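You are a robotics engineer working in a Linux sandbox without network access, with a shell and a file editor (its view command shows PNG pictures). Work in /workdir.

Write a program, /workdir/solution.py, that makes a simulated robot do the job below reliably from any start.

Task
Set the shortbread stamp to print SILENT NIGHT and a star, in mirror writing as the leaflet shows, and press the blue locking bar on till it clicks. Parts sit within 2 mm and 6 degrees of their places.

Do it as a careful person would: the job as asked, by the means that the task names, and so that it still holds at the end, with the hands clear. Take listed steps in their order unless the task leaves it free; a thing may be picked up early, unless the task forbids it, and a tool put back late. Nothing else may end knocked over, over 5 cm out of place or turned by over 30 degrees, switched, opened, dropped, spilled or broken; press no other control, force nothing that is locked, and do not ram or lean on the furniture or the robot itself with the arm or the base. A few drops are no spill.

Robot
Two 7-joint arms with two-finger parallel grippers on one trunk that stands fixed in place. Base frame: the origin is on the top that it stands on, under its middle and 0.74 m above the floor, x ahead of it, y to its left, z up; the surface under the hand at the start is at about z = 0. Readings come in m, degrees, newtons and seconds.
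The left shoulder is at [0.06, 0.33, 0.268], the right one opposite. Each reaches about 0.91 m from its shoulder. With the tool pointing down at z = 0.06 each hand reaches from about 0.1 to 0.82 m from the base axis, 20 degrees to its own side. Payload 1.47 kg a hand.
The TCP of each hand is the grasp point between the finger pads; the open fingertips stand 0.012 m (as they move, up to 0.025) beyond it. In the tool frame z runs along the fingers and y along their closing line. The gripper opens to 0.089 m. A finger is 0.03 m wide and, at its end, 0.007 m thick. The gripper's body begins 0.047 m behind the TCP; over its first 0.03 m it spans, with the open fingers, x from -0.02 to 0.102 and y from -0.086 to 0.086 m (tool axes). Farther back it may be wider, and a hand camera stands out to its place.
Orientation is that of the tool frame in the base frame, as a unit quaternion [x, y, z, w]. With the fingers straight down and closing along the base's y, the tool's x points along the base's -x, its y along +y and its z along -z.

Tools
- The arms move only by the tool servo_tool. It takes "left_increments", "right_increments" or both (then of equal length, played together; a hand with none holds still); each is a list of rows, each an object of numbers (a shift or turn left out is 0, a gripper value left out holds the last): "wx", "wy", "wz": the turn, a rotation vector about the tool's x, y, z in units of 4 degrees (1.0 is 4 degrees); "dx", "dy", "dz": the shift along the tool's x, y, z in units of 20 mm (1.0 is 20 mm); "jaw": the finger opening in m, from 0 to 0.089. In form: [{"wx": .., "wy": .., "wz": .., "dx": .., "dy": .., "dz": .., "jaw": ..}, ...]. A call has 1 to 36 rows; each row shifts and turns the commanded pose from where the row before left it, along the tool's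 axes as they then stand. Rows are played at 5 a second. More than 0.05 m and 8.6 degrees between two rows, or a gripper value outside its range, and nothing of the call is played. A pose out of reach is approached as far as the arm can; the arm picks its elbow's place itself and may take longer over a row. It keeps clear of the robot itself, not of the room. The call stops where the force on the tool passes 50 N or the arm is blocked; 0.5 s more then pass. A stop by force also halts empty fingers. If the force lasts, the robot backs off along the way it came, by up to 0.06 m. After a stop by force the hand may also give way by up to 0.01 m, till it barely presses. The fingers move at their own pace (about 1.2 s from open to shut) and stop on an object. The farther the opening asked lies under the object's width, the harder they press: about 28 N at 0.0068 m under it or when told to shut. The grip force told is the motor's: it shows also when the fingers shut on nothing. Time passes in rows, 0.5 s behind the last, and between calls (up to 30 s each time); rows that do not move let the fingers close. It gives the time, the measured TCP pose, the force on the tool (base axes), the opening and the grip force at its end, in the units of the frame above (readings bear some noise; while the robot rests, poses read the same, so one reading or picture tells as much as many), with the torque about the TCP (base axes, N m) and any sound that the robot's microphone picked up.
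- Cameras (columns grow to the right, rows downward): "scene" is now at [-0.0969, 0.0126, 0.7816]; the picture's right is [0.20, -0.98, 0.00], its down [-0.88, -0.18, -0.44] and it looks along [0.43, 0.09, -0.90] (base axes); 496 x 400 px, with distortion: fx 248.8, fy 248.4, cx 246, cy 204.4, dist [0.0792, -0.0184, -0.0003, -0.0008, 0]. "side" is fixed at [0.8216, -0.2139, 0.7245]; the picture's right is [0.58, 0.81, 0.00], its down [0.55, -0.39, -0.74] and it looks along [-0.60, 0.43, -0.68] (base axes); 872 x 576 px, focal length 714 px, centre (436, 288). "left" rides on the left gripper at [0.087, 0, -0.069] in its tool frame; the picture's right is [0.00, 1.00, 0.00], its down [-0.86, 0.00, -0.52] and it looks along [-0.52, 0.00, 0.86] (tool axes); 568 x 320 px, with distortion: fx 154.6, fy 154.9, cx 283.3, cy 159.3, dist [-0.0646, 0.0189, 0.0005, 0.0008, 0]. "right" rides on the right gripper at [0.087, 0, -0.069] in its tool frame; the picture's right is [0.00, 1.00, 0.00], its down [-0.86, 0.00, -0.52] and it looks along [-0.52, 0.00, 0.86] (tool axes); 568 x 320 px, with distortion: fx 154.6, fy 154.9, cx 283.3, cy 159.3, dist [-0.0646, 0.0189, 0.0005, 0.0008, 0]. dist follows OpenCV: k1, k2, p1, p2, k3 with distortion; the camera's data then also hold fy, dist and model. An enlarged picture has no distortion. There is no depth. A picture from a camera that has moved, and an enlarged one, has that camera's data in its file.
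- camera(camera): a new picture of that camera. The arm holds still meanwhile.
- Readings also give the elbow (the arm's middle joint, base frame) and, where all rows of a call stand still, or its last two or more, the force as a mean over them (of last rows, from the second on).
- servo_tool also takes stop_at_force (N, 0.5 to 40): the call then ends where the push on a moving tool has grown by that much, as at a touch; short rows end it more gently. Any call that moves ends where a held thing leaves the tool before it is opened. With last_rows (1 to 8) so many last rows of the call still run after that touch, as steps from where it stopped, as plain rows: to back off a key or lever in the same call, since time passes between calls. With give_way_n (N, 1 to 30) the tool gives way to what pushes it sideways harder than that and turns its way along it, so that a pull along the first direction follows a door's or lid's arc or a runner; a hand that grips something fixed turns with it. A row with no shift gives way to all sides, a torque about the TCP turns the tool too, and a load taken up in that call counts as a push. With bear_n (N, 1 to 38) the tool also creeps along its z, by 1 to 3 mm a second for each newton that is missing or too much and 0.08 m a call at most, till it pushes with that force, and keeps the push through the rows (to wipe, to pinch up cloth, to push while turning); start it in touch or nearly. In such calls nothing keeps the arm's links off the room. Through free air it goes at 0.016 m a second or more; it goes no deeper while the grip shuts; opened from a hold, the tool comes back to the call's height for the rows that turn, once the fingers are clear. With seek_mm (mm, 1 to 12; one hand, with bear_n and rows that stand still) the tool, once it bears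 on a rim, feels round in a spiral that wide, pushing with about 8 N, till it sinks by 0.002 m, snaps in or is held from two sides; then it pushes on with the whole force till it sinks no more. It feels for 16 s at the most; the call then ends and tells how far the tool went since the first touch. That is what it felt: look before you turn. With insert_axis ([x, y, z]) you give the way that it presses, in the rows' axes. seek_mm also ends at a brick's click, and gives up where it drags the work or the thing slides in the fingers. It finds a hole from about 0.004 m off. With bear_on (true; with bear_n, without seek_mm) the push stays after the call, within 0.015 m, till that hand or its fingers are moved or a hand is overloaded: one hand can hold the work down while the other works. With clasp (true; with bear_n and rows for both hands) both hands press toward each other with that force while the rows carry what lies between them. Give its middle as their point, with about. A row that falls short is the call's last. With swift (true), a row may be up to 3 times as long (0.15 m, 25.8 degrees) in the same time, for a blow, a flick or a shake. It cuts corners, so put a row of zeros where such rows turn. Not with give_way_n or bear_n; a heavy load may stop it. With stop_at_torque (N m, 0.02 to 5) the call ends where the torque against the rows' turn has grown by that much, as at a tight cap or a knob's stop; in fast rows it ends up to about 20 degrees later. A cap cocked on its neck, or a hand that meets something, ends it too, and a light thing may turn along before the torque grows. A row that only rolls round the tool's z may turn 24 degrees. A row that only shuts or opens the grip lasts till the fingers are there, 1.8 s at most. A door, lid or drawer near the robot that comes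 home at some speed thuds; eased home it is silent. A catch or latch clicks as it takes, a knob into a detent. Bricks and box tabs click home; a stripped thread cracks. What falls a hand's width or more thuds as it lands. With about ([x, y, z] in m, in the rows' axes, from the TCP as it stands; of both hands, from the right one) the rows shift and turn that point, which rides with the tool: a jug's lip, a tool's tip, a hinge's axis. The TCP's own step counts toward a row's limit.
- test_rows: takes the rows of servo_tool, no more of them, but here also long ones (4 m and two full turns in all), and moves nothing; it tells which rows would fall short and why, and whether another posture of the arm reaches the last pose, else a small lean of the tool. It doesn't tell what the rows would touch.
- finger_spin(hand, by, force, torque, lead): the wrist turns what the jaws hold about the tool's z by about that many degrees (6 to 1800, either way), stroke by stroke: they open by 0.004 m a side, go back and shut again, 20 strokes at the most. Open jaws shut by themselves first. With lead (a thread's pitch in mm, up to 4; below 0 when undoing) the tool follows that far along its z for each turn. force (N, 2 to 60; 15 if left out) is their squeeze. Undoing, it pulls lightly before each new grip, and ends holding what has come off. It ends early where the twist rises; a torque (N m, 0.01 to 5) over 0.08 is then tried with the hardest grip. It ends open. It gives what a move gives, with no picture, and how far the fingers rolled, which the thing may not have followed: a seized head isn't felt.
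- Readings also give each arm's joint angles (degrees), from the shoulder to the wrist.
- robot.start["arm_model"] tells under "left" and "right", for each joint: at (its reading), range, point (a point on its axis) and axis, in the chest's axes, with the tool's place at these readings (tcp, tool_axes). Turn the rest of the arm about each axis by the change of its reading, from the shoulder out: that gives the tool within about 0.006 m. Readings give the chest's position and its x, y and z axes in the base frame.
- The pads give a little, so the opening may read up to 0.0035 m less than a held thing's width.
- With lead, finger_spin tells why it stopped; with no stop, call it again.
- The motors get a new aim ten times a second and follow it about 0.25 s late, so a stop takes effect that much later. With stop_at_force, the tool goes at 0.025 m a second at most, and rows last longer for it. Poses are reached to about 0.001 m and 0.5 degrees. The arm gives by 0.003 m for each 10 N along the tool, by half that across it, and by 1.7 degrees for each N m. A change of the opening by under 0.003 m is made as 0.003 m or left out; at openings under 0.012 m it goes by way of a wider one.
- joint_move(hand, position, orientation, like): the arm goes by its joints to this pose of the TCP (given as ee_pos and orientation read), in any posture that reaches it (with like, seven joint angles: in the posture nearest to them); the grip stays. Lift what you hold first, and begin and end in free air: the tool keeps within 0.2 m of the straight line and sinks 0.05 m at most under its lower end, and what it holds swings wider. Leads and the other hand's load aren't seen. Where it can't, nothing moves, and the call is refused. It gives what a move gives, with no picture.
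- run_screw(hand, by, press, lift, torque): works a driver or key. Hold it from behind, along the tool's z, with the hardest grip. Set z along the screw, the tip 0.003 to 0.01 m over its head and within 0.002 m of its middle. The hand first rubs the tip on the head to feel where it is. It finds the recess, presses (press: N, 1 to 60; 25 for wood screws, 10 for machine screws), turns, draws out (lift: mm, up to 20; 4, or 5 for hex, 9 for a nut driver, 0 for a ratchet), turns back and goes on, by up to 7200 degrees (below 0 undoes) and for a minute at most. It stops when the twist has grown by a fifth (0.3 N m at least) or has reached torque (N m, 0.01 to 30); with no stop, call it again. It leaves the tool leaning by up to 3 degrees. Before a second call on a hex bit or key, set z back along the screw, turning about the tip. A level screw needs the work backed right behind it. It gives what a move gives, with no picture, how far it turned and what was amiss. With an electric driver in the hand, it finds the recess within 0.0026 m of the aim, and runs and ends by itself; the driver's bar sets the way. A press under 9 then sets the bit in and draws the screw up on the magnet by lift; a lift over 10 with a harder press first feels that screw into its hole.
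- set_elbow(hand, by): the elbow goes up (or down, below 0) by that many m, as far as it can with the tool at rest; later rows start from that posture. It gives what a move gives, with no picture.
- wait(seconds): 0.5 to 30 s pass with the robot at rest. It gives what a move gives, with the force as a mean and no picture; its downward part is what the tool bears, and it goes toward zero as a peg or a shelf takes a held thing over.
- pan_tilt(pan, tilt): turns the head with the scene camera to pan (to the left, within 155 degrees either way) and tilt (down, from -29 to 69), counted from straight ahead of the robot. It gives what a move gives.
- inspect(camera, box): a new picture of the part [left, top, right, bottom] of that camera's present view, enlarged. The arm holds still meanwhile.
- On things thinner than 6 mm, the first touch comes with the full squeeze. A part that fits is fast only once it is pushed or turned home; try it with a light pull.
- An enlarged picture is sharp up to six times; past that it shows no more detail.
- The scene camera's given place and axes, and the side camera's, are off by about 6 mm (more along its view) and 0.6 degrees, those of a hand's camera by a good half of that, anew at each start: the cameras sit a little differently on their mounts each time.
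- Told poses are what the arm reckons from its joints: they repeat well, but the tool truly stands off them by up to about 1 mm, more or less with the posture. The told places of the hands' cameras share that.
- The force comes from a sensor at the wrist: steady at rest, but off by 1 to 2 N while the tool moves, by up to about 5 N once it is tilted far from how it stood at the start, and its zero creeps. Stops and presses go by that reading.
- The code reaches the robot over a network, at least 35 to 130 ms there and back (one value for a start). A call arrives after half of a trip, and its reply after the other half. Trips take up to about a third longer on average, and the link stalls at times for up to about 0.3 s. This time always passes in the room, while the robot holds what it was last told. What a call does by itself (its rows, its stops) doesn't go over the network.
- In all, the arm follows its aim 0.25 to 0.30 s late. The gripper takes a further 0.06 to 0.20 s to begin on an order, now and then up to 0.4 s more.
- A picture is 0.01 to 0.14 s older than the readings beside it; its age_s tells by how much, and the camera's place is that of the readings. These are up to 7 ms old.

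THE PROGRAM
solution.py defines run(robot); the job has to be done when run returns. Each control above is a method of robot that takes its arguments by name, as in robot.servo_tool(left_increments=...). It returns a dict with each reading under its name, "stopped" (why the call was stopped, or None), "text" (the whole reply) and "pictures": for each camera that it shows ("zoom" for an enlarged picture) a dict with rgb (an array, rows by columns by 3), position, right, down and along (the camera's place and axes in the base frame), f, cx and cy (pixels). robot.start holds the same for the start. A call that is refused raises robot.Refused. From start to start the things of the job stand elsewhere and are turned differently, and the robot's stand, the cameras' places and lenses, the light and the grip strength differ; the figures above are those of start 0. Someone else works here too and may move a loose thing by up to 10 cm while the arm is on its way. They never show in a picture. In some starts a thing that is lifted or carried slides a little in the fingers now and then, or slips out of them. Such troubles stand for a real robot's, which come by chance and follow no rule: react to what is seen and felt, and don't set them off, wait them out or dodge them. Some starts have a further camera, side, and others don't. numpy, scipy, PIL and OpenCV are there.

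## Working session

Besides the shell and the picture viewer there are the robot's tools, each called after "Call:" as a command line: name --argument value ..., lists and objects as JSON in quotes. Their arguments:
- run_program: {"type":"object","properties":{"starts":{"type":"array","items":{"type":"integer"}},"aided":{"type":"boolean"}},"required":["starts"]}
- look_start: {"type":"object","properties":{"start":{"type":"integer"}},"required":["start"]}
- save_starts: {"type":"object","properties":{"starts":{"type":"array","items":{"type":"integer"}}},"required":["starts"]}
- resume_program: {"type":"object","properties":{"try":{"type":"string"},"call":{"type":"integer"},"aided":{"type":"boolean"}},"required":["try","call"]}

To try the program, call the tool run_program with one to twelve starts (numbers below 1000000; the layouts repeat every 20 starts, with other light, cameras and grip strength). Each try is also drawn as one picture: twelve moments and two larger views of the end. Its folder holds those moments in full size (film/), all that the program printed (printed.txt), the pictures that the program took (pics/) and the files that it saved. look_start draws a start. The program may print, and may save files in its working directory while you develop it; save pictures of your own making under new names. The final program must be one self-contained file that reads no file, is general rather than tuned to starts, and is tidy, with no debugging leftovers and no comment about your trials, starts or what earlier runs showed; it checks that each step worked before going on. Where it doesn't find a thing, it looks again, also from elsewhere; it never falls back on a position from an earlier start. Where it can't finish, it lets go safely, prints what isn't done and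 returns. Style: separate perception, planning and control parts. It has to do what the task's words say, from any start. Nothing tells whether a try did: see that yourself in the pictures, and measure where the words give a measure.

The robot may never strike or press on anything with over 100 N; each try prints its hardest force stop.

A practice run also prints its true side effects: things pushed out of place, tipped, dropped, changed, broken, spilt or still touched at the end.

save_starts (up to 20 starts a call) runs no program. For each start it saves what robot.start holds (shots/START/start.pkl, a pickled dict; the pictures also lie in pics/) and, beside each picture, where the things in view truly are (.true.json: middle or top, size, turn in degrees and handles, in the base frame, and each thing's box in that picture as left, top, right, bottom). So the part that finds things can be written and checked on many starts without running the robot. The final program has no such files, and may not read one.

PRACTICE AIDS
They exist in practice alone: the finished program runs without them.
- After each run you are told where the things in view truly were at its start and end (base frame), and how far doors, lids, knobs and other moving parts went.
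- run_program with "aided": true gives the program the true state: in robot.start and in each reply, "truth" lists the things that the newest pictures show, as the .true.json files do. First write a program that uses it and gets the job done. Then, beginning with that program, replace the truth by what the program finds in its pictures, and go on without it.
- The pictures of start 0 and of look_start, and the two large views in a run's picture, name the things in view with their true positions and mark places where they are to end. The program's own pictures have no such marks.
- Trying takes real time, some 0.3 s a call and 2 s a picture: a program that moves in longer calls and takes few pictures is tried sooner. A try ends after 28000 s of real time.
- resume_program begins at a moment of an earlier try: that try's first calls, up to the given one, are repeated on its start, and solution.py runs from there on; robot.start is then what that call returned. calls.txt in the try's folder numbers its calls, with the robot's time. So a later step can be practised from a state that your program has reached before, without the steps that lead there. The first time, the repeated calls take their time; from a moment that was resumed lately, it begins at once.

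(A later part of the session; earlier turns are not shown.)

View /workdir/pics/sides.png

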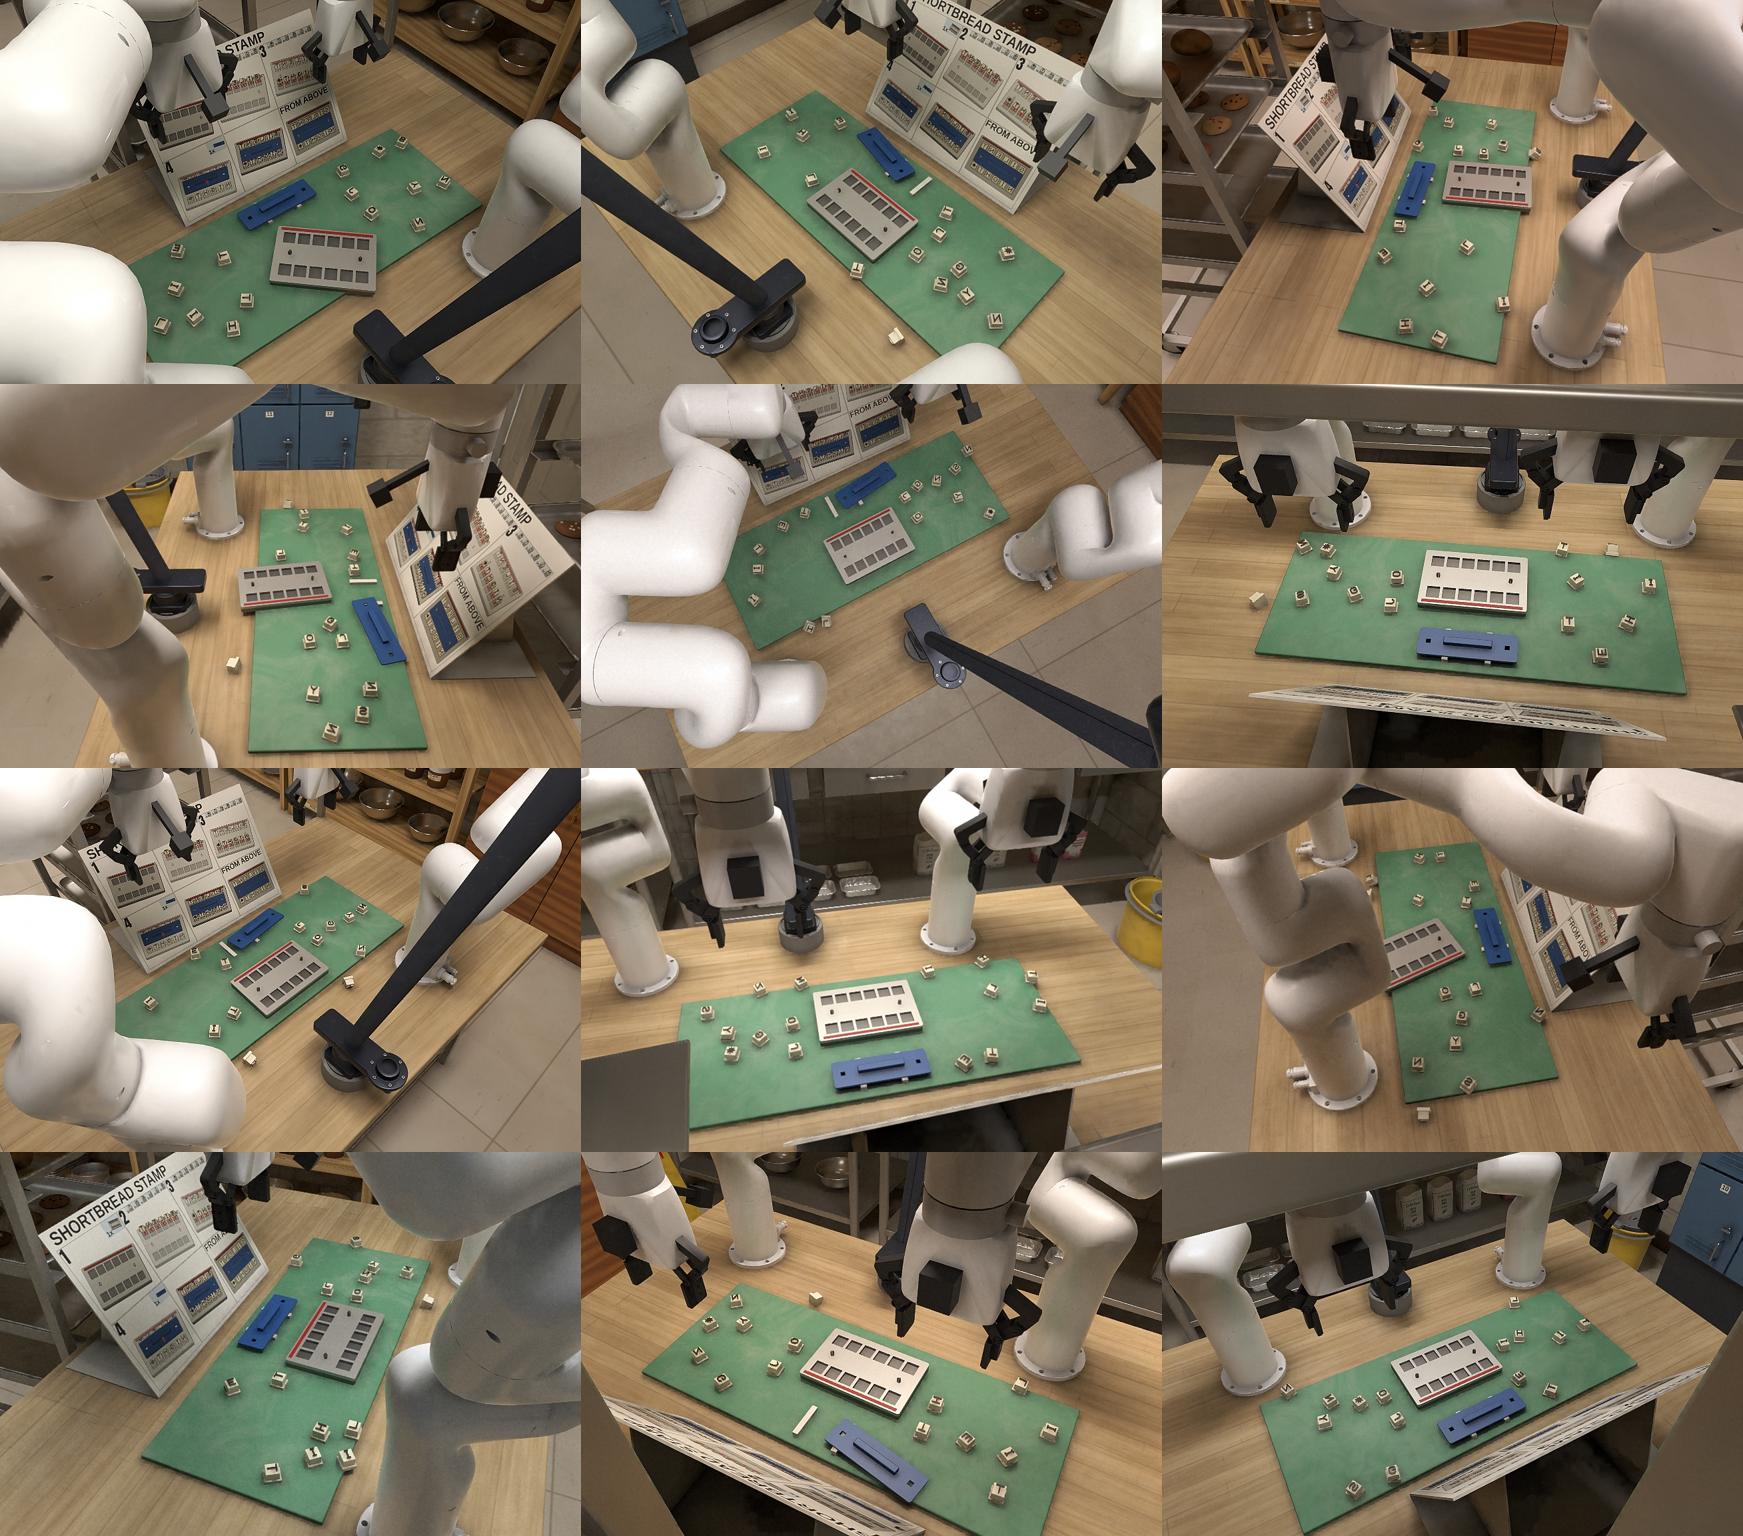

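```bash
cd /workdir; cat > solution.py <<'EOF'
import numpy as np, pickle
from scipy.spatial.transform import Rotation as R

def down(yaw, pitch=0):
    return R.from_euler('z', yaw, degrees=True) * R.from_quat([0,1,0,0]) * R.from_euler('y', pitch, degrees=True)

def run(robot):
    st = {'r': robot.start}
    def pose(h):
        r = st['r']
        return np.array(r[h+'_ee_pos']), R.from_quat(r[h+'_orientation'])
    def move(h, p, q, jaw=None, **kw):
        p0, q0 = pose(h)
        d = np.array(p)-p0; w = (q0.inv()*q).as_rotvec(degrees=True)
        n = int(max(1, np.ceil(np.linalg.norm(d)/0.04), np.ceil(np.linalg.norm(w)/8)))
        rows=[]; cur=q0
        for i in range(n):
            s = cur.inv().apply(d/n)/0.02
            row=dict(dx=s[0],dy=s[1],dz=s[2],wx=w[0]/n/4,wy=w[1]/n/4,wz=w[2]/n/4)
            if jaw is not None: row['jaw']=jaw
            rows.append({k:float(v) for k,v in row.items()})
            cur=cur*R.from_rotvec(w/n,degrees=True)
        st['r']=robot.servo_tool(**{h+'_increments':rows},**kw)
        print(h, p, st['r'][h+'_ee_pos'], st['r'][h+'_orientation'], st['r']['stopped'], list(st['r'].get('pictures',{})))
        return st['r']
    r=move('right',[0.3,-0.25,0.3],down(0)); print(r['text'])
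    r=robot.pan_tilt(pan=10,tilt=48); print(r['text'], list(r['pictures']))
    r=robot.camera(camera='scene'); print(r['text'])
    r=robot.inspect(camera='scene',box=[160,120,330,290]); print(r['text']); print({k:v for k,v in r['pictures']['zoom'].items() if k!='rgb'}, r['pictures']['zoom']['rgb'].shape)
    # leaflet with hand camera: camera looking forward
    r=move('right',[0.33,0.1,0.25],down(180*0,20))
    r=robot.camera(camera='right')
    r=robot.inspect(camera='right',box=[184,60,384,240]); print({k:v for k,v in r['pictures']['zoom'].items() if k!='rgb'}, r['pictures']['zoom']['rgb'].shape)
    r=move('right',[0.265,0.1,0.12],down(0))
    r=robot.camera(camera='right')
    r=robot.inspect(camera='right',box=[184,20,384,200])
    r=move('right',[0.4,0.1,0.10],down(0))
    r=robot.camera(camera='right')
    r=robot.inspect(camera='right',box=[164,20,404,200])
    r=move('right',[0.334,-0.04,0.07],down(0))
    r=robot.camera(camera='right')
    r=robot.inspect(camera='right',box=[234,60,334,160])
EOF
```

```text
(no output)
```

Call:
run_program --starts '[8]' --aided true

```text
start 8: the program ran to its end; ended at 11 s after 16 calls; force stops 0; side effects: none; picture: runs/002_start8/film.png
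truly, at the start (base frame, m): stamp plate middle [0.265, 0.1, 0.024], turned -90.0 degrees; letter s tile middle [0.213, -0.196, 0.021], turned -179.0 degrees; letter i tile middle [0.183, 0.246, 0.021], turned 9.0 degrees; letter l tile middle [0.262, 0.354, 0.021], turned 133.0 degrees; letter e tile middle [0.417, 0.242, 0.021], turned 125.0 degrees; letter n tile middle [0.167, -0.015, 0.021], turned -155.0 degrees; letter t tile middle [0.412, 0.293, 0.021], turned -106.0 degrees; letter n tile middle [0.169, -0.097, 0.021], turned 111.0 degrees; letter i tile middle [0.318, 0.429, 0.021], turned 153.0 degrees; letter g tile middle [0.295, -0.099, 0.021], turned 40.0 degrees; letter h tile middle [0.175, 0.368, 0.021], turned 25.0 degrees; letter t tile middle [0.24, 0.449, 0.021], turned -18.0 degrees; star tile middle [0.32, -0.148, 0.021], turned -14.0 degrees; locking bar middle [0.4, 0.1, 0.025], turned -90.0 degrees; letter j tile middle [0.334, -0.04, 0.021], turned -175.0 degrees; letter o tile middle [0.272, -0.04, 0.021], turned -172.0 degrees
truly, at the end (base frame, m): stamp plate middle [0.265, 0.1, 0.024], turned -90.0 degrees; letter s tile middle [0.213, -0.196, 0.021], turned -179.0 degrees; letter i tile middle [0.183, 0.246, 0.021], turned 9.0 degrees; letter l tile middle [0.262, 0.354, 0.021], turned 133.0 degrees; letter e tile middle [0.417, 0.242, 0.021], turned 125.0 degrees; letter n tile middle [0.167, -0.015, 0.021], turned -155.0 degrees; letter t tile middle [0.412, 0.293, 0.021], turned -106.0 degrees; letter n tile middle [0.169, -0.097, 0.021], turned 111.0 degrees; letter i tile middle [0.318, 0.429, 0.021], turned 153.0 degrees; letter g tile middle [0.295, -0.099, 0.021], turned 40.0 degrees; letter h tile middle [0.175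, 0.368, 0.021], turned 25.0 degrees; letter t tile middle [0.24, 0.449, 0.021], turned -18.0 degrees; star tile middle [0.32, -0.148, 0.021], turned -14.0 degrees; locking bar middle [0.4, 0.1, 0.025], turned -90.0 degrees; letter j tile middle [0.334, -0.04, 0.021], turned -175.0 degrees; letter o tile middle [0.272, -0.04, 0.021], turned -172.0 degrees
 1.0, 0.0, 0.001] None []
time_s: 2.0
left_ee_pos: [0.3679, 0.2809, 0.3557]
left_orientation: [0.001, 1.0, 0.001, 0.0]
left_ft_force: [0.1, 0.0, -0.1]
left_moment: [0.0, 0.01, 0.01]
left_finger_gap: 0.0887
left_gripper_force: 0.0
left_joint angles: [80.6, -52.6, -41.3, 122.5, -32.3, 100.2, -133.9]
left_elbow: [0.0601, 0.542, 0.477]
right_ee_pos: [0.2996, -0.2502, 0.2995]
right_orientation: [-0.001, 1.0, 0.0, 0.001]
right_ft_force: [0.1, -0.8, -0.6]
right_moment: [0.12, 0.03, -0.01]
right_finger_gap: 0.0887
right_gripper_force: 0.0
right_joint angles: [29.6, -46.2, -7.6, 142.5, -5.5, 83.4, -155.1]
right_elbow: [-0.089, -0.4229, 0.5082]
right joints allow a turn about the tool's z of: [290.0, -110.0]
chest position: [-0.0001, -0.0001, 0.2681]
chest axes: [[1.0, -0.0001, 0.0], [0.0001, 1.0, 0.0], [0.0, 0.0, 1.0]]
head pan, tilt: [21.9, 68.8]
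time_s: 3.4
left_ee_pos: [0.368, 0.2809, 0.3557]
left_orientation: [0.0, 1.0, 0.001, 0.001]
left_ft_force: [0.3, 0.1, 0.0]
left_moment: [-0.01, 0.04, 0.0]
left_finger_gap: 0.0887
left_gripper_force: 0.1
left_joint angles: [80.6, -52.6, -41.3, 122.5, -32.3, 100.2, -133.9]
left_elbow: [0.0601, 0.542, 0.477]
right_ee_pos: [0.2999, -0.2497, 0.2996]
right_orientation: [-0.001, 1.0, -0.001, 0.001]
right_ft_force: [0.2, -0.8, -0.5]
right_moment: [0.12, 0.04, 0.0]
right_finger_gap: 0.0887
right_gripper_force: 0.1
right_joint angles: [29.6, -46.0, -7.5, 142.4, -5.5, 83.4, -155.0]
right_elbow: [-0.089, -0.4219, 0.5089]
chest position: [-0.0001, -0.0001, 0.2681]
chest axes: [[1.0, 0.0, 0.0], [0.0, 1.0, 0.0], [0.0, 0.0, 1.0]]
head pan, tilt: [10.0, 47.9] []
taken
2.34 times; it has an f, cx and cy of its own
{'position': array([-0.0785,  0.0144,  0.8025]), 'right': array([ 0.174 , -0.9847,  0.    ]), 'down': array([-0.7311, -0.1292, -0.6699]), 'along': array([ 0.6597,  0.1166, -0.7425]), 'f': 572.3, 'cx': 250.0, 'cy': 195.6, 'age_s': 0.037} (394, 496, 3)
right [0.33, 0.1, 0.25] [0.3313, 0.1011, 0.2502] [0.0, 0.985, -0.003, -0.173] None []
{'position': array([0.2732, 0.1008, 0.3454]), 'right': array([-0.0011,  1.    , -0.0035]), 'down': array([0.9812, 0.0019, 0.1934]), 'along': array([ 0.1934, -0.0032, -0.9811]), 'f': 263.1, 'cx': 283.0, 'cy': 176.5, 'age_s': 0.03} (319, 568, 3)
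right [0.265, 0.1, 0.12] [0.2638, 0.0997, 0.1206] [0.004, 1.0, 0.003, -0.001] None []
right [0.4, 0.1, 0.1] [0.4003, 0.1012, 0.0999] [-0.001, 1.0, 0.002, -0.002] None []
right [0.334, -0.04, 0.07] [0.3344, -0.0412, 0.0702] [-0.001, 1.0, -0.001, 0.001] None []
```

```bash
cd /workdir; ls runs/002_start8 runs/002_start8/*/; cat runs/002_start8/calls.txt; head -5 runs/002_start8/printed.txt
```

```text
runs/002_start8:
calls.txt
film
film.png
pics
printed.txt
solution.py

runs/002_start8/film/:
00_0s.png
01_0s.png
02_3s.png
03_3s.png
04_3s.png
05_3s.png
06_9s.png
07_9s.png
08_9s.png
09_9s.png
10_11s.png
11_11s.png

runs/002_start8/pics/:
000_left.json
000_left.png
000_right.json
000_right.png
000_scene.json
000_scene.png
000_side.json
000_side.png
003_scene.json
003_scene.png
004_zoom.json
004_zoom.png
006_right.json
006_right.png
007_zoom.json
007_zoom.png
009_right.json
009_right.png
010_zoom.json
010_zoom.png
013_right.json
013_right.png
014_zoom.json
014_zoom.png
016_right.json
016_right.png
017_zoom.json
017_zoom.png
1 2.0 s servo_tool
2 3.4 s pan_tilt
3 3.5 s camera
4 3.6 s inspect
5 6.0 s servo_tool
6 6.1 s camera
7 6.2 s inspect
8 7.7 s servo_tool
9 7.8 s camera
10 7.9 s inspect
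11 9.3 s servo_tool
12 9.4 s camera
13 9.5 s inspect
14 11.0 s servo_tool
15 11.1 s camera
16 11.2 s inspect
right [0.3, -0.25, 0.3] [0.2996, -0.2502, 0.2995] [-0.001, 1.0, 0.0, 0.001] None []
time_s: 2.0
left_ee_pos: [0.3679, 0.2809, 0.3557]
left_orientation: [0.001, 1.0, 0.001, 0.0]
left_ft_force: [0.1, 0.0, -0.1]
```

```bash
cd /workdir; cat > mont.py <<'EOF'
import sys
from PIL import Image
out=sys.argv[1]; cols=int(sys.argv[2]); sc=float(sys.argv[3]); fs=sys.argv[4:]
ims=[Image.open(f).convert('RGB') for f in fs]
ims=[m.resize((int(m.width*sc),int(m.height*sc)),Image.LANCZOS) for m in ims]
w=max(m.width for m in ims); h=max(m.height for m in ims)
W=Image.new('RGB',(w*cols,h*((len(ims)+cols-1)//cols)))
for i,m in enumerate(ims): W.paste(m,((i%cols)*w,(i//cols)*h))
W.save(out)
EOF
cd runs/002_start8/pics; python3 /workdir/mont.py /workdir/pics/m.png 2 1.3 004_zoom.png 007_zoom.png 009_right.png 010_zoom.png 013_right.png 014_zoom.png 016_right.png 017_zoom.png; cat 017_zoom.json 016_right.json
```

```text
{"position": [0.2482, -0.0413, 0.1404], "right": [-0.002, 1.0, -0.0029], "down": [0.8558, 0.0032, 0.5172], "along": [0.5172, -0.0014, -0.8558], "f": 479.1, "cx": 281.9, "cy": 316.8, "age_s": 0.025}{"position": [0.2481, -0.0415, 0.1404], "right": [-0.0018, 1.0, -0.0021], "down": [0.8556, 0.0026, 0.5176], "along": [0.5176, -0.0008, -0.8556], "f": 154.6, "cx": 283.3, "cy": 159.3, "fy": 154.9, "dist": [-0.0646, 0.0189, 0.0005, 0.0008, 0], "model": "radial", "age_s": 0.025}
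```

View /workdir/pics/m.png

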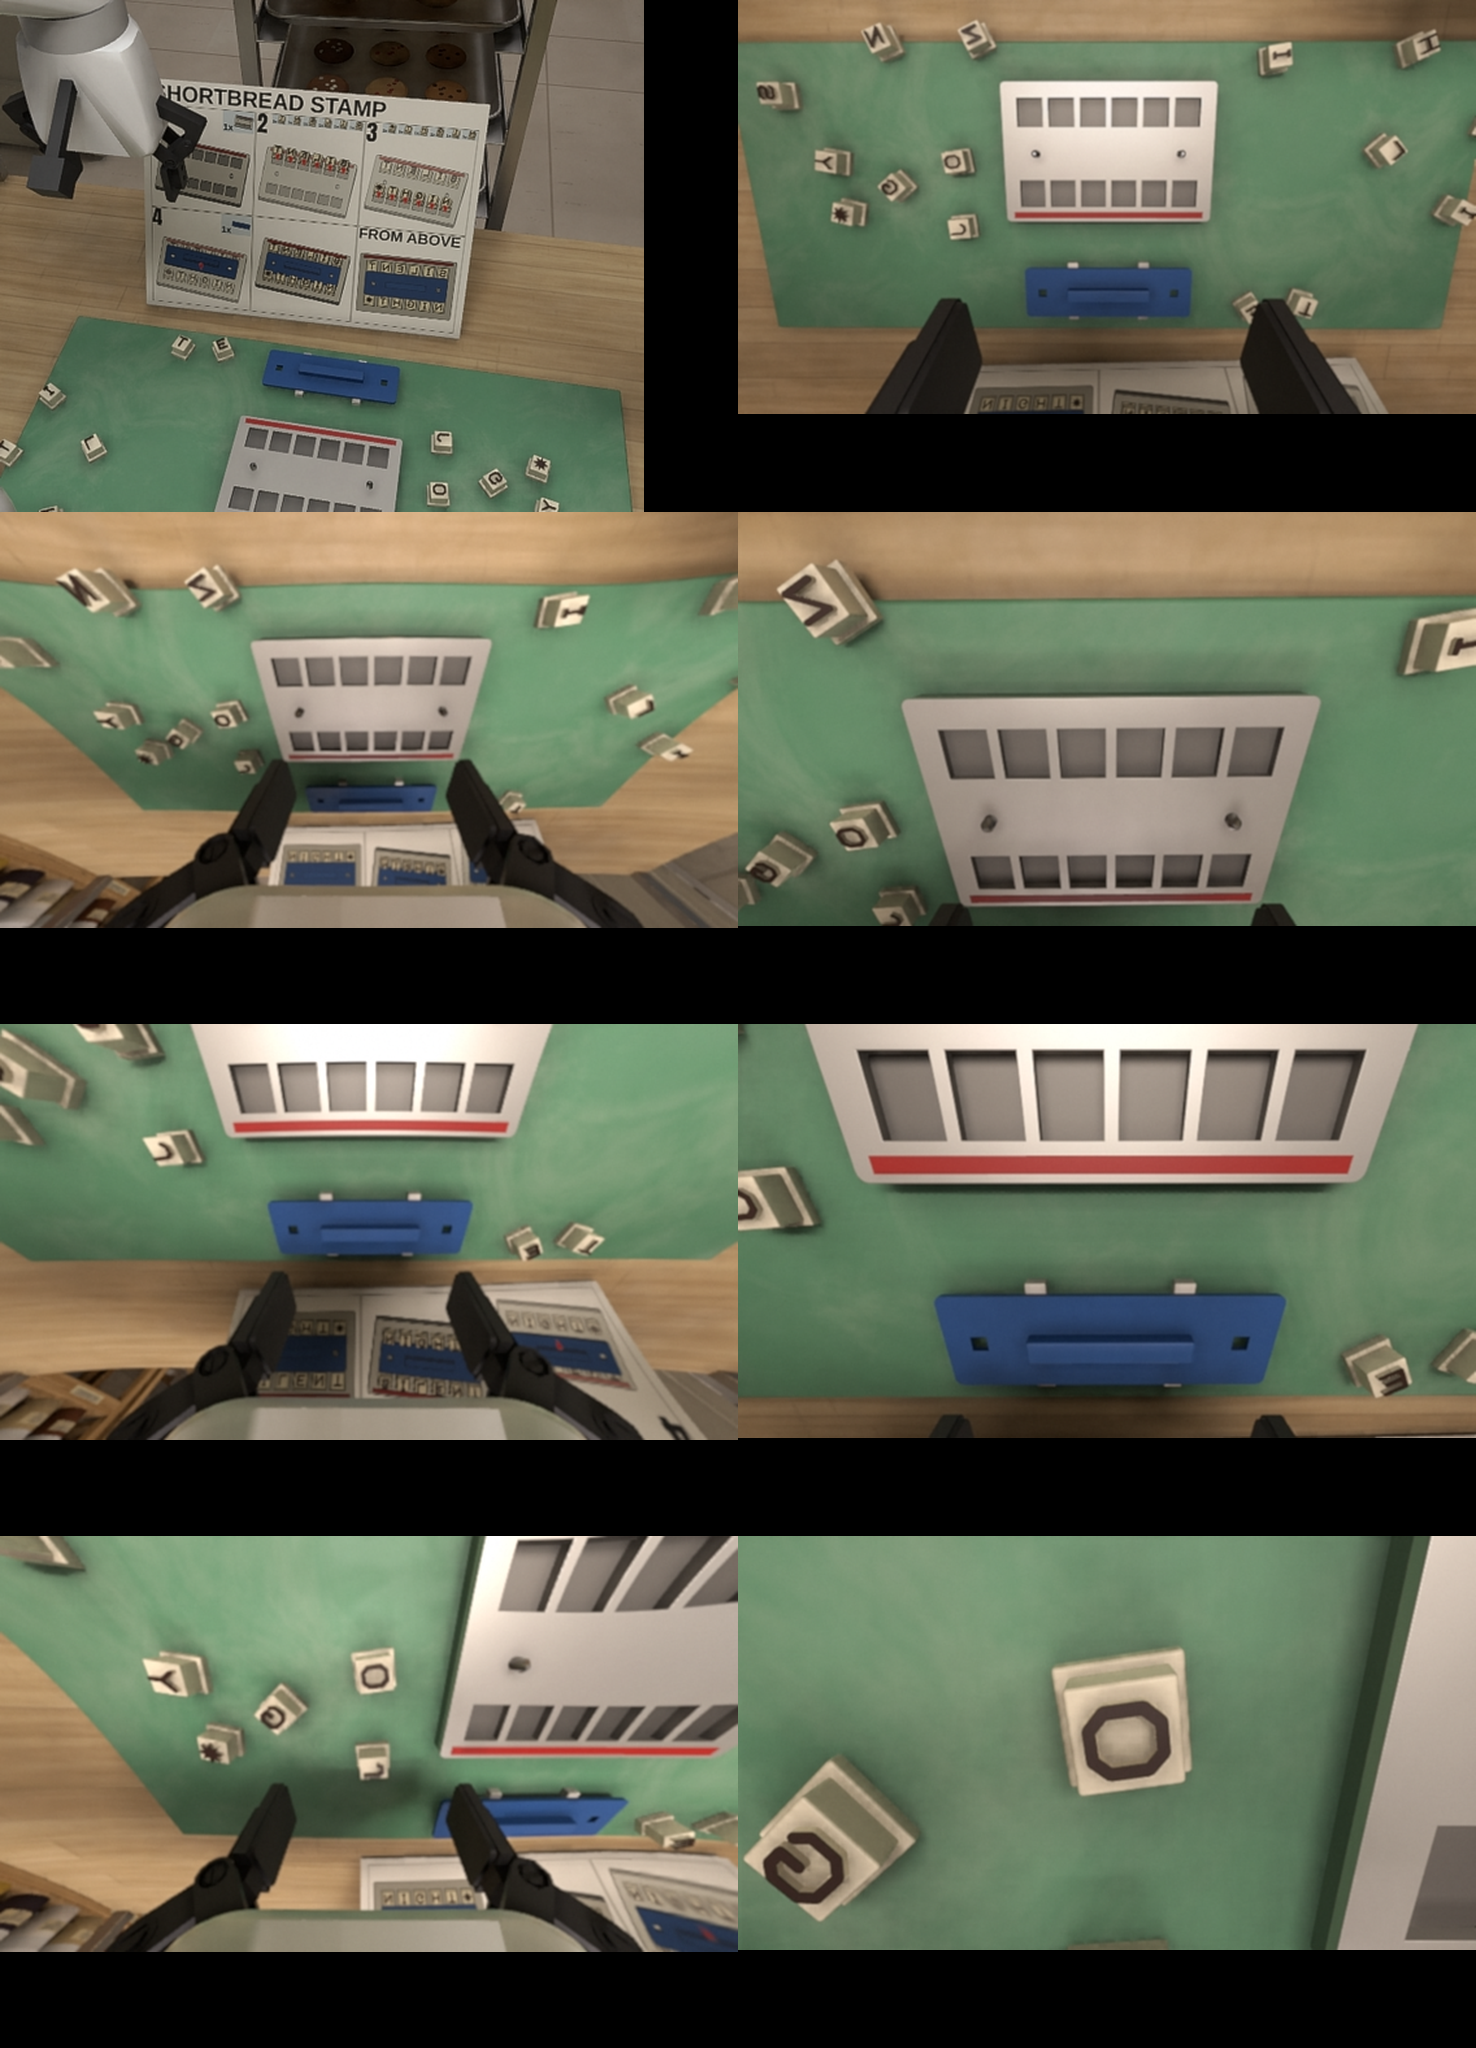

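```bash
cd /workdir; cat > lib0.py <<'EOF'
import numpy as np, pickle
from scipy.spatial.transform import Rotation as R

def down(yaw, pitch=0):
    return R.from_euler('z', yaw, degrees=True) * R.from_quat([0,1,0,0]) * R.from_euler('y', pitch, degrees=True)

class X:
    def __init__(s, robot):
        s.robot=robot; s.r=robot.start; s.n=0
    def pose(s,h):
        r = s.r
        return np.array(r[h+'_ee_pos']), R.from_quat(r[h+'_orientation'])
    def move(s, h, p, q, jaw=None, step=0.04, hold=0, **kw):
        p0, q0 = s.pose(h)
        d = np.array(p)-p0; w = (q0.inv()*q).as_rotvec(degrees=True)
        n = int(max(1, np.ceil(np.linalg.norm(d)/step), np.ceil(np.linalg.norm(w)/8)))
        rows=[]; cur=q0
        for i in range(n):
            t = cur.inv().apply(d/n)/0.02
            row=dict(dx=t[0],dy=t[1],dz=t[2],wx=w[0]/n/4,wy=w[1]/n/4,wz=w[2]/n/4)
            if jaw is not None: row['jaw']=jaw
            rows.append({k:float(v) for k,v in row.items()})
            cur=cur*R.from_rotvec(w/n,degrees=True)
        rows+= [{'dx':0.0}]*hold
        s.r=s.robot.servo_tool(**{h+'_increments':rows},**kw)
        print(h, np.round(p,4), s.r[h+'_ee_pos'], s.r[h+'_orientation'], s.r['stopped'], s.r[h+'_ft_force'], s.r[h+'_finger_gap'], s.r[h+'_gripper_force'])
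        return s.r
    def zoom(s, cam, P, half):
        pic=s.robot.camera(camera=cam)['pictures'][cam]
        d=np.array(P)-pic['position']; x=d@pic['right']/(d@pic['along']); y=d@pic['down']/(d@pic['along'])
        k=pic.get('dist',[0]*5); r2=x*x+y*y; g=1+k[0]*r2+k[1]*r2*r2
        u=pic['cx']+pic['f']*x*g; v=pic['cy']+pic['f']*y*g
        h=half*pic['f']/(d@pic['along']); H,W=pic['rgb'].shape[:2]
        r=s.robot.inspect(camera=cam,box=[int(u-h*W/H),int(v-h),int(u+h*W/H),int(v+h)])
        print(r['text'])
        return r['pictures']['zoom']
    def look_from(s,h,P,dist,yaw,elev):
        # camera looks at P from dist, elev degrees below the horizon
        q=down(yaw, 31.1-(90-elev))
        al=q.apply([-0.517,0,0.856]); c=np.array(P)-dist*al
        return s.move(h,c-q.apply([0.087,0,-0.069]),q,hold=2)
EOF
cat > solution.py <<'EOF'
import sys; sys.path.insert(0,'/workdir')
from lib0 import *
def run(robot):
    x=X(robot)
    x.move('right',[0.3,-0.25,0.3],down(0))
    x.move('left',[0.3,0.45,0.3],down(0))
    r=robot.pan_tilt(pan=10,tilt=48)
    for box in ([200,143,252,185],[235,148,287,190],[275,150,327,192],[200,175,252,217],[235,180,287,222],[272,180,324,222]):
        r=robot.inspect(camera='scene',box=box); print(r['text'])
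    x.look_from('right',[0.55,0.03,0.06],0.30,0,45)
    robot.camera(camera='right')
    x.move('right',[0.25,0.1,0.2],down(0))
    x.look_from('right',[0.265,0.035,0.03],0.17,0,50)
    x.zoom('right',[0.265,0.035,0.03],0.03)
    x.look_from('right',[0.334,-0.04,0.02],0.16,0,45)
    x.zoom('right',[0.334,-0.04,0.02],0.03)
    x.look_from('right',[0.4,0.1,0.02],0.18,0,45)
    x.zoom('right',[0.4,0.1,0.02],0.05)
    x.look_from('right',[0.265,0.1,0.02],0.18,0,90)
    x.zoom('right',[0.265,0.1,0.02],0.07)
EOF
```

```text
(no output)
```

Call:
run_program --starts '[8]' --aided true

```text
start 8: the program ran to its end; ended at 20 s after 24 calls; force stops 0; side effects: none; picture: runs/003_start8/film.png
truly, at the start (base frame, m): stamp plate middle [0.265, 0.1, 0.024], turned -90.0 degrees; letter s tile middle [0.213, -0.196, 0.021], turned -179.0 degrees; letter i tile middle [0.183, 0.246, 0.021], turned 9.0 degrees; letter l tile middle [0.262, 0.354, 0.021], turned 133.0 degrees; letter e tile middle [0.417, 0.242, 0.021], turned 125.0 degrees; letter n tile middle [0.167, -0.015, 0.021], turned -155.0 degrees; letter t tile middle [0.412, 0.293, 0.021], turned -106.0 degrees; letter n tile middle [0.169, -0.097, 0.021], turned 111.0 degrees; letter i tile middle [0.318, 0.429, 0.021], turned 153.0 degrees; letter g tile middle [0.295, -0.099, 0.021], turned 40.0 degrees; letter h tile middle [0.175, 0.368, 0.021], turned 25.0 degrees; letter t tile middle [0.24, 0.449, 0.021], turned -18.0 degrees; star tile middle [0.32, -0.148, 0.021], turned -14.0 degrees; locking bar middle [0.4, 0.1, 0.025], turned -90.0 degrees; letter j tile middle [0.334, -0.04, 0.021], turned -175.0 degrees; letter o tile middle [0.272, -0.04, 0.021], turned -172.0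 degrees
truly, at the end (base frame, m): stamp plate middle [0.265, 0.1, 0.024], turned -90.0 degrees; letter s tile middle [0.213, -0.196, 0.021], turned -179.0 degrees; letter i tile middle [0.183, 0.246, 0.021], turned 9.0 degrees; letter l tile middle [0.262, 0.354, 0.021], turned 133.0 degrees; letter e tile middle [0.417, 0.242, 0.021], turned 125.0 degrees; letter n tile middle [0.167, -0.015, 0.021], turned -155.0 degrees; letter t tile middle [0.412, 0.293, 0.021], turned -106.0 degrees; letter n tile middle [0.169, -0.097, 0.021], turned 111.0 degrees; letter i tile middle [0.318, 0.429, 0.021], turned 153.0 degrees; letter g tile middle [0.295, -0.099, 0.021], turned 40.0 degrees; letter h tile middle [0.175, 0.368, 0.021], turned 25.0 degrees; letter t tile middle [0.24, 0.449, 0.021], turned -18.0 degrees; star tile middle [0.32, -0.148, 0.021], turned -14.0 degrees; locking bar middle [0.4, 0.1, 0.025], turned -90.0 degrees; green work board middle [0.305, 0.1, 0.009], turned -90.0 degrees; letter j tile middle [0.334, -0.04, 0.021], turned -175.0 degrees
right [ 0.3  -0.25  0.3 ] [0.2995, -0.2502, 0.3001] [0.0, 1.0, 0.0, 0.001] None [0.1, -0.6, -0.4] 0.0887 0.0
left [0.3  0.45 0.3 ] [0.3001, 0.4501, 0.3003] [0.0, 1.0, 0.001, 0.0] None [0.5, -0.2, -0.3] 0.0887 0.1
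9.41 times; it has an f, cx and cy of its own
9.43 times; it has an f, cx and cy of its own
9.41 times; it has an f, cx and cy of its own
9.40 times; it has an f, cx and cy of its own
9.38 times; it has an f, cx and cy of its own
9.40 times; it has an f, cx and cy of its own
right [0.4388 0.03   0.2259] [0.4393, 0.0297, 0.2258] [0.001, 0.993, 0.0, 0.118] None [0.6, -0.2, -0.2] 0.0887 0.0
right [0.25 0.1  0.2 ] [0.2504, 0.1004, 0.1997] [0.001, 1.0, -0.001, 0.003] None [-0.1, -0.5, -0.1] 0.0887 0.0
right [0.2523 0.035  0.1055] [0.2517, 0.035, 0.1057] [0.0, 0.997, 0.001, 0.076] None [0.3, -0.3, 0.0] 0.0887 0.1
5.76 times; it has an f, cx and cy of its own
right [ 0.3218 -0.04    0.087 ] [0.3218, -0.0398, 0.0864] [-0.001, 0.993, 0.001, 0.121] None [0.2, -0.4, -0.3] 0.0887 0.1
5.46 times; it has an f, cx and cy of its own
right [0.3737 0.1    0.1011] [0.3744, 0.0995, 0.1009] [-0.001, 0.993, 0.001, 0.121] None [0.3, -0.5, -0.3] 0.0887 0.1
3.64 times; it has an f, cx and cy of its own
right [0.3038 0.1    0.096 ] [0.3036, 0.1004, 0.0962] [0.001, 0.963, -0.002, -0.268] None [-0.1, -0.9, -0.3] 0.0887 0.1
2.59 times; it has an f, cx and cy of its own
```

```bash
cd /workdir/runs/003_start8/pics; ls *zoom.png; F=($(ls *zoom.png)); python3 /workdir/mont.py /workdir/pics/m.png 3 1.1 ${F[@]:0:6};  python3 /workdir/mont.py /workdir/pics/m2.png 2 1.4 ${F[@]:6:4}
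```

```text
005_zoom.png
006_zoom.png
007_zoom.png
008_zoom.png
009_zoom.png
010_zoom.png
017_zoom.png
020_zoom.png
024_zoom.png
027_zoom.png
```

View /workdir/pics/m.png

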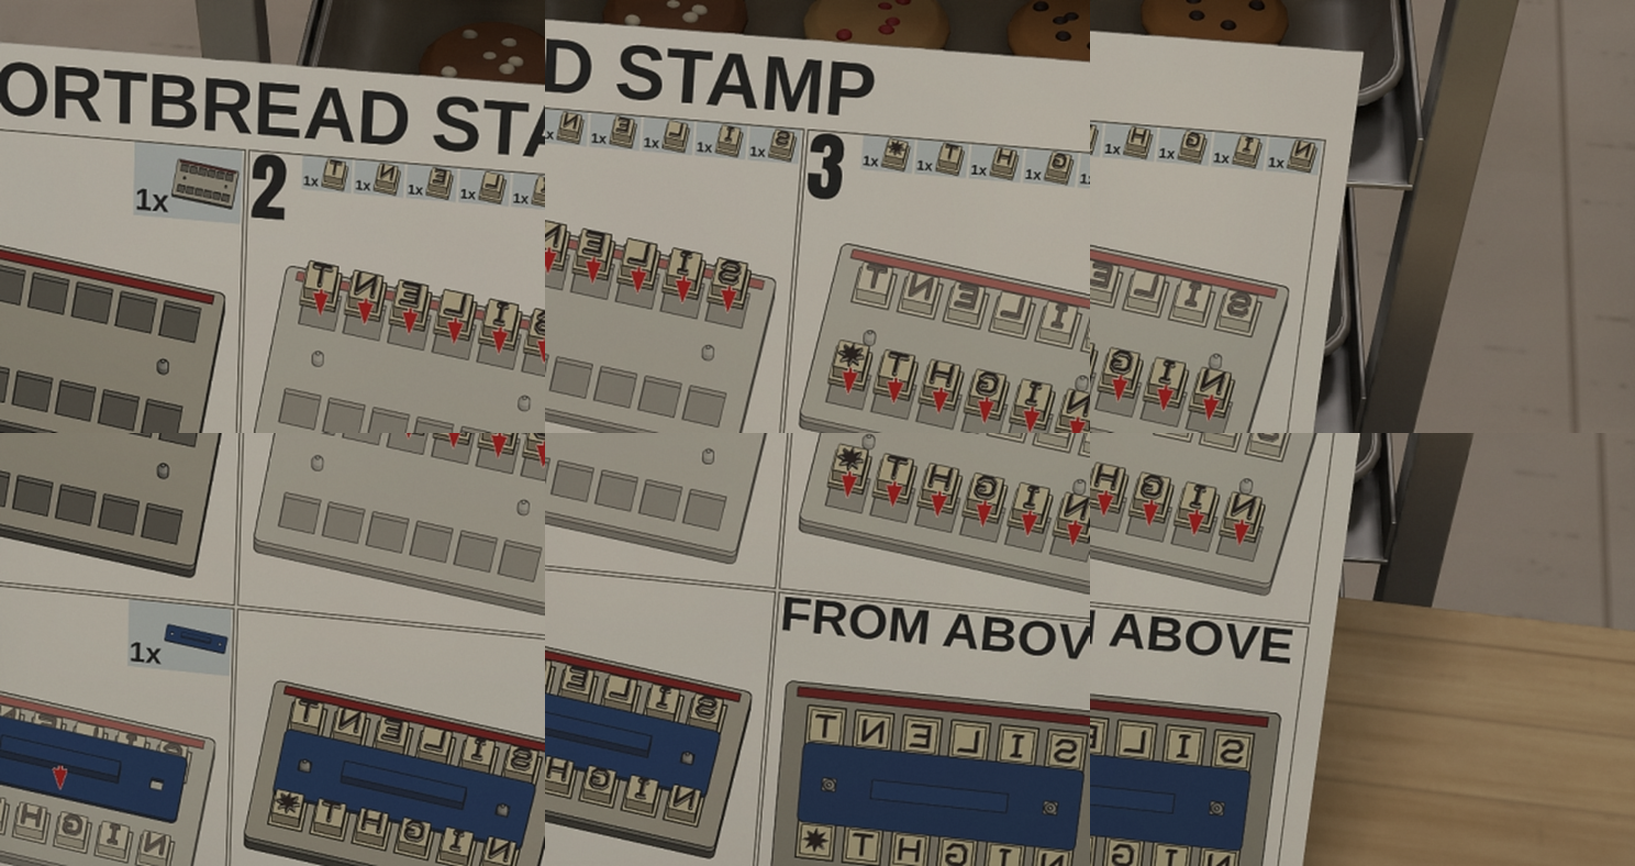

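View /workdir/pics/m2.png

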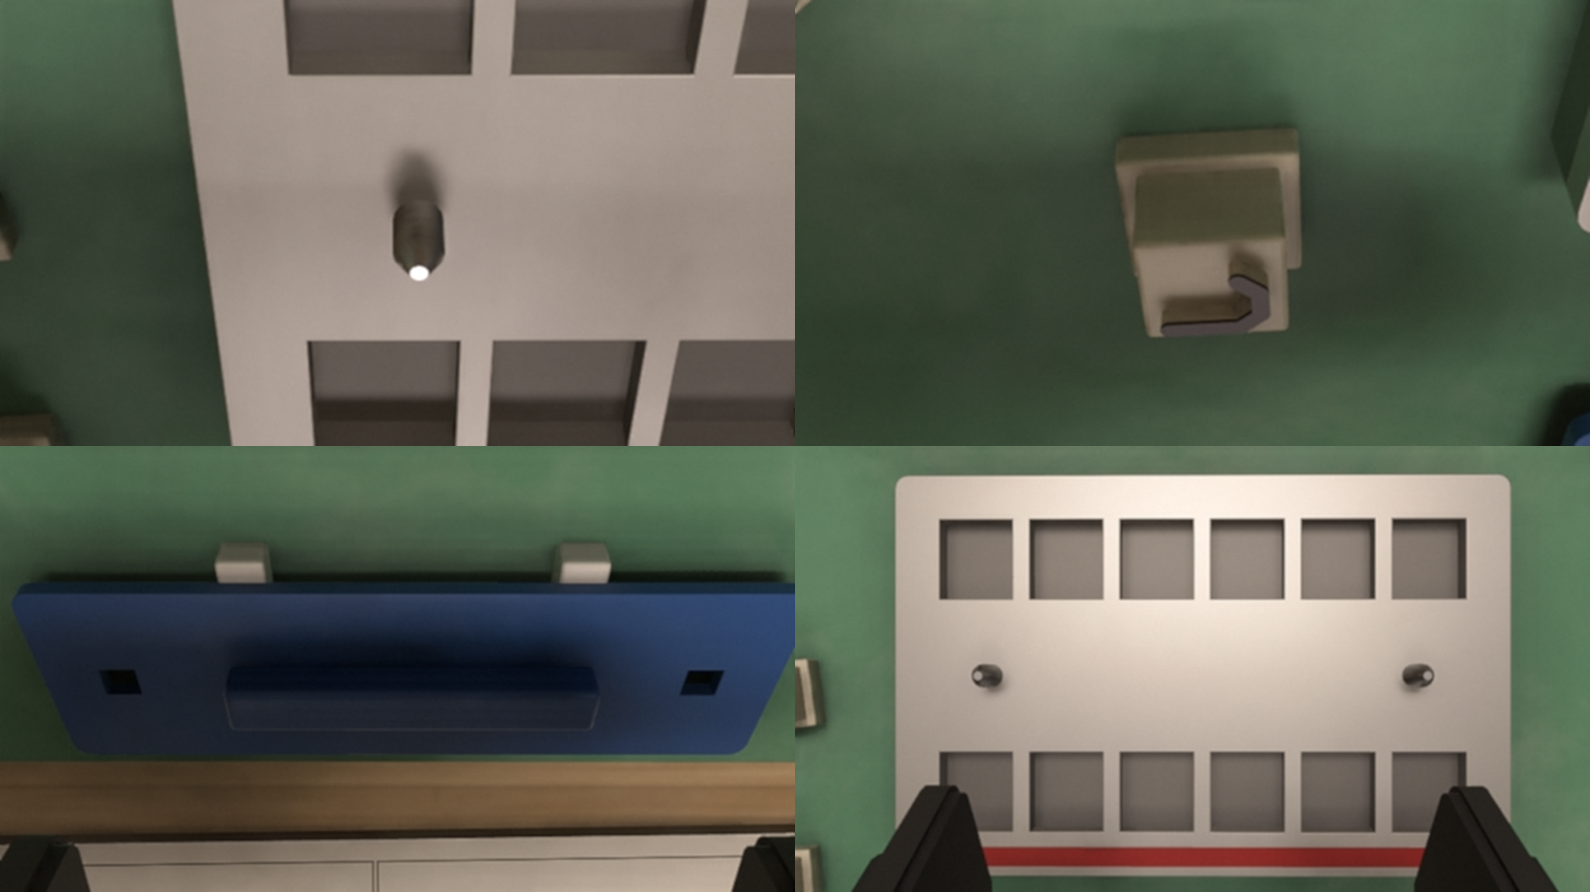

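```bash
cd /workdir; cat > solution.py <<'EOF'
import sys,time; sys.path.insert(0,'/workdir')
from lib0 import *
def run(robot):
    x=X(robot)
    x.move('left',[0.3,0.45,0.3],down(0))
    x.move('right',[0.38,-0.16,0.2],down(0))
    x.move('right',[0.39,-0.17,0.1],down(0),hold=2)
    def raw(rows,**kw):
        x.r=robot.servo_tool(right_increments=rows,**kw); r=x.r
        print(rows[0],len(rows), r['time_s'], r['right_ee_pos'], r['right_orientation'], r['stopped'], r['right_ft_force'], r['right_finger_gap'])
    for i in range(2): raw([{'dx':0.0}])
    for i in range(4): raw([{'dx':-0.01}])
    for i in range(3): raw([{'dy':0.01}])
    for i in range(2): raw([{'dz':0.01}])
    for i in range(2): raw([{'dx':0.025}])
    r=robot.wait(seconds=2); print(r['right_ee_pos'])
    for jaw in (0.089,0.06,0.04,0.03,0.019,0.0):
        x.move('right',[0.39,-0.17,0.045 if jaw<0.07 else 0.035],down(0),jaw=jaw,hold=7)
        raw([{'dz':0.05}]*25,stop_at_force=2)
        x.move('right',[0.39,-0.17,0.05],down(0))
    print(x.r['text'])
    x.move('right',[0.39,-0.17,0.2],down(0),jaw=0.03)
    for p in ([0.213,-0.196,0.045],[0.19,-0.37,0.045],[0.15,-0.12,0.045]):
        p0,q0=x.pose('right'); d=q0.inv().apply(np.array(p)-p0)/0.02
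        t=time.time(); r=robot.test_rows(right_increments=[dict(dx=d[0],dy=d[1],dz=d[2])]); print(time.time()-t, {k:v for k,v in r.items() if k!='truth'})
    x.move('right',[0.35,0.0,0.15],down(0),jaw=0.02)
    x.zoom('side',[0.35,0.0,0.22],0.13)
    x.move('right',[0.35,0.0,0.15],down(90),jaw=0.02)
    x.zoom('side',[0.35,0.0,0.22],0.13)
    print([k for k in x.r])
EOF
```

```text
(no output)
```

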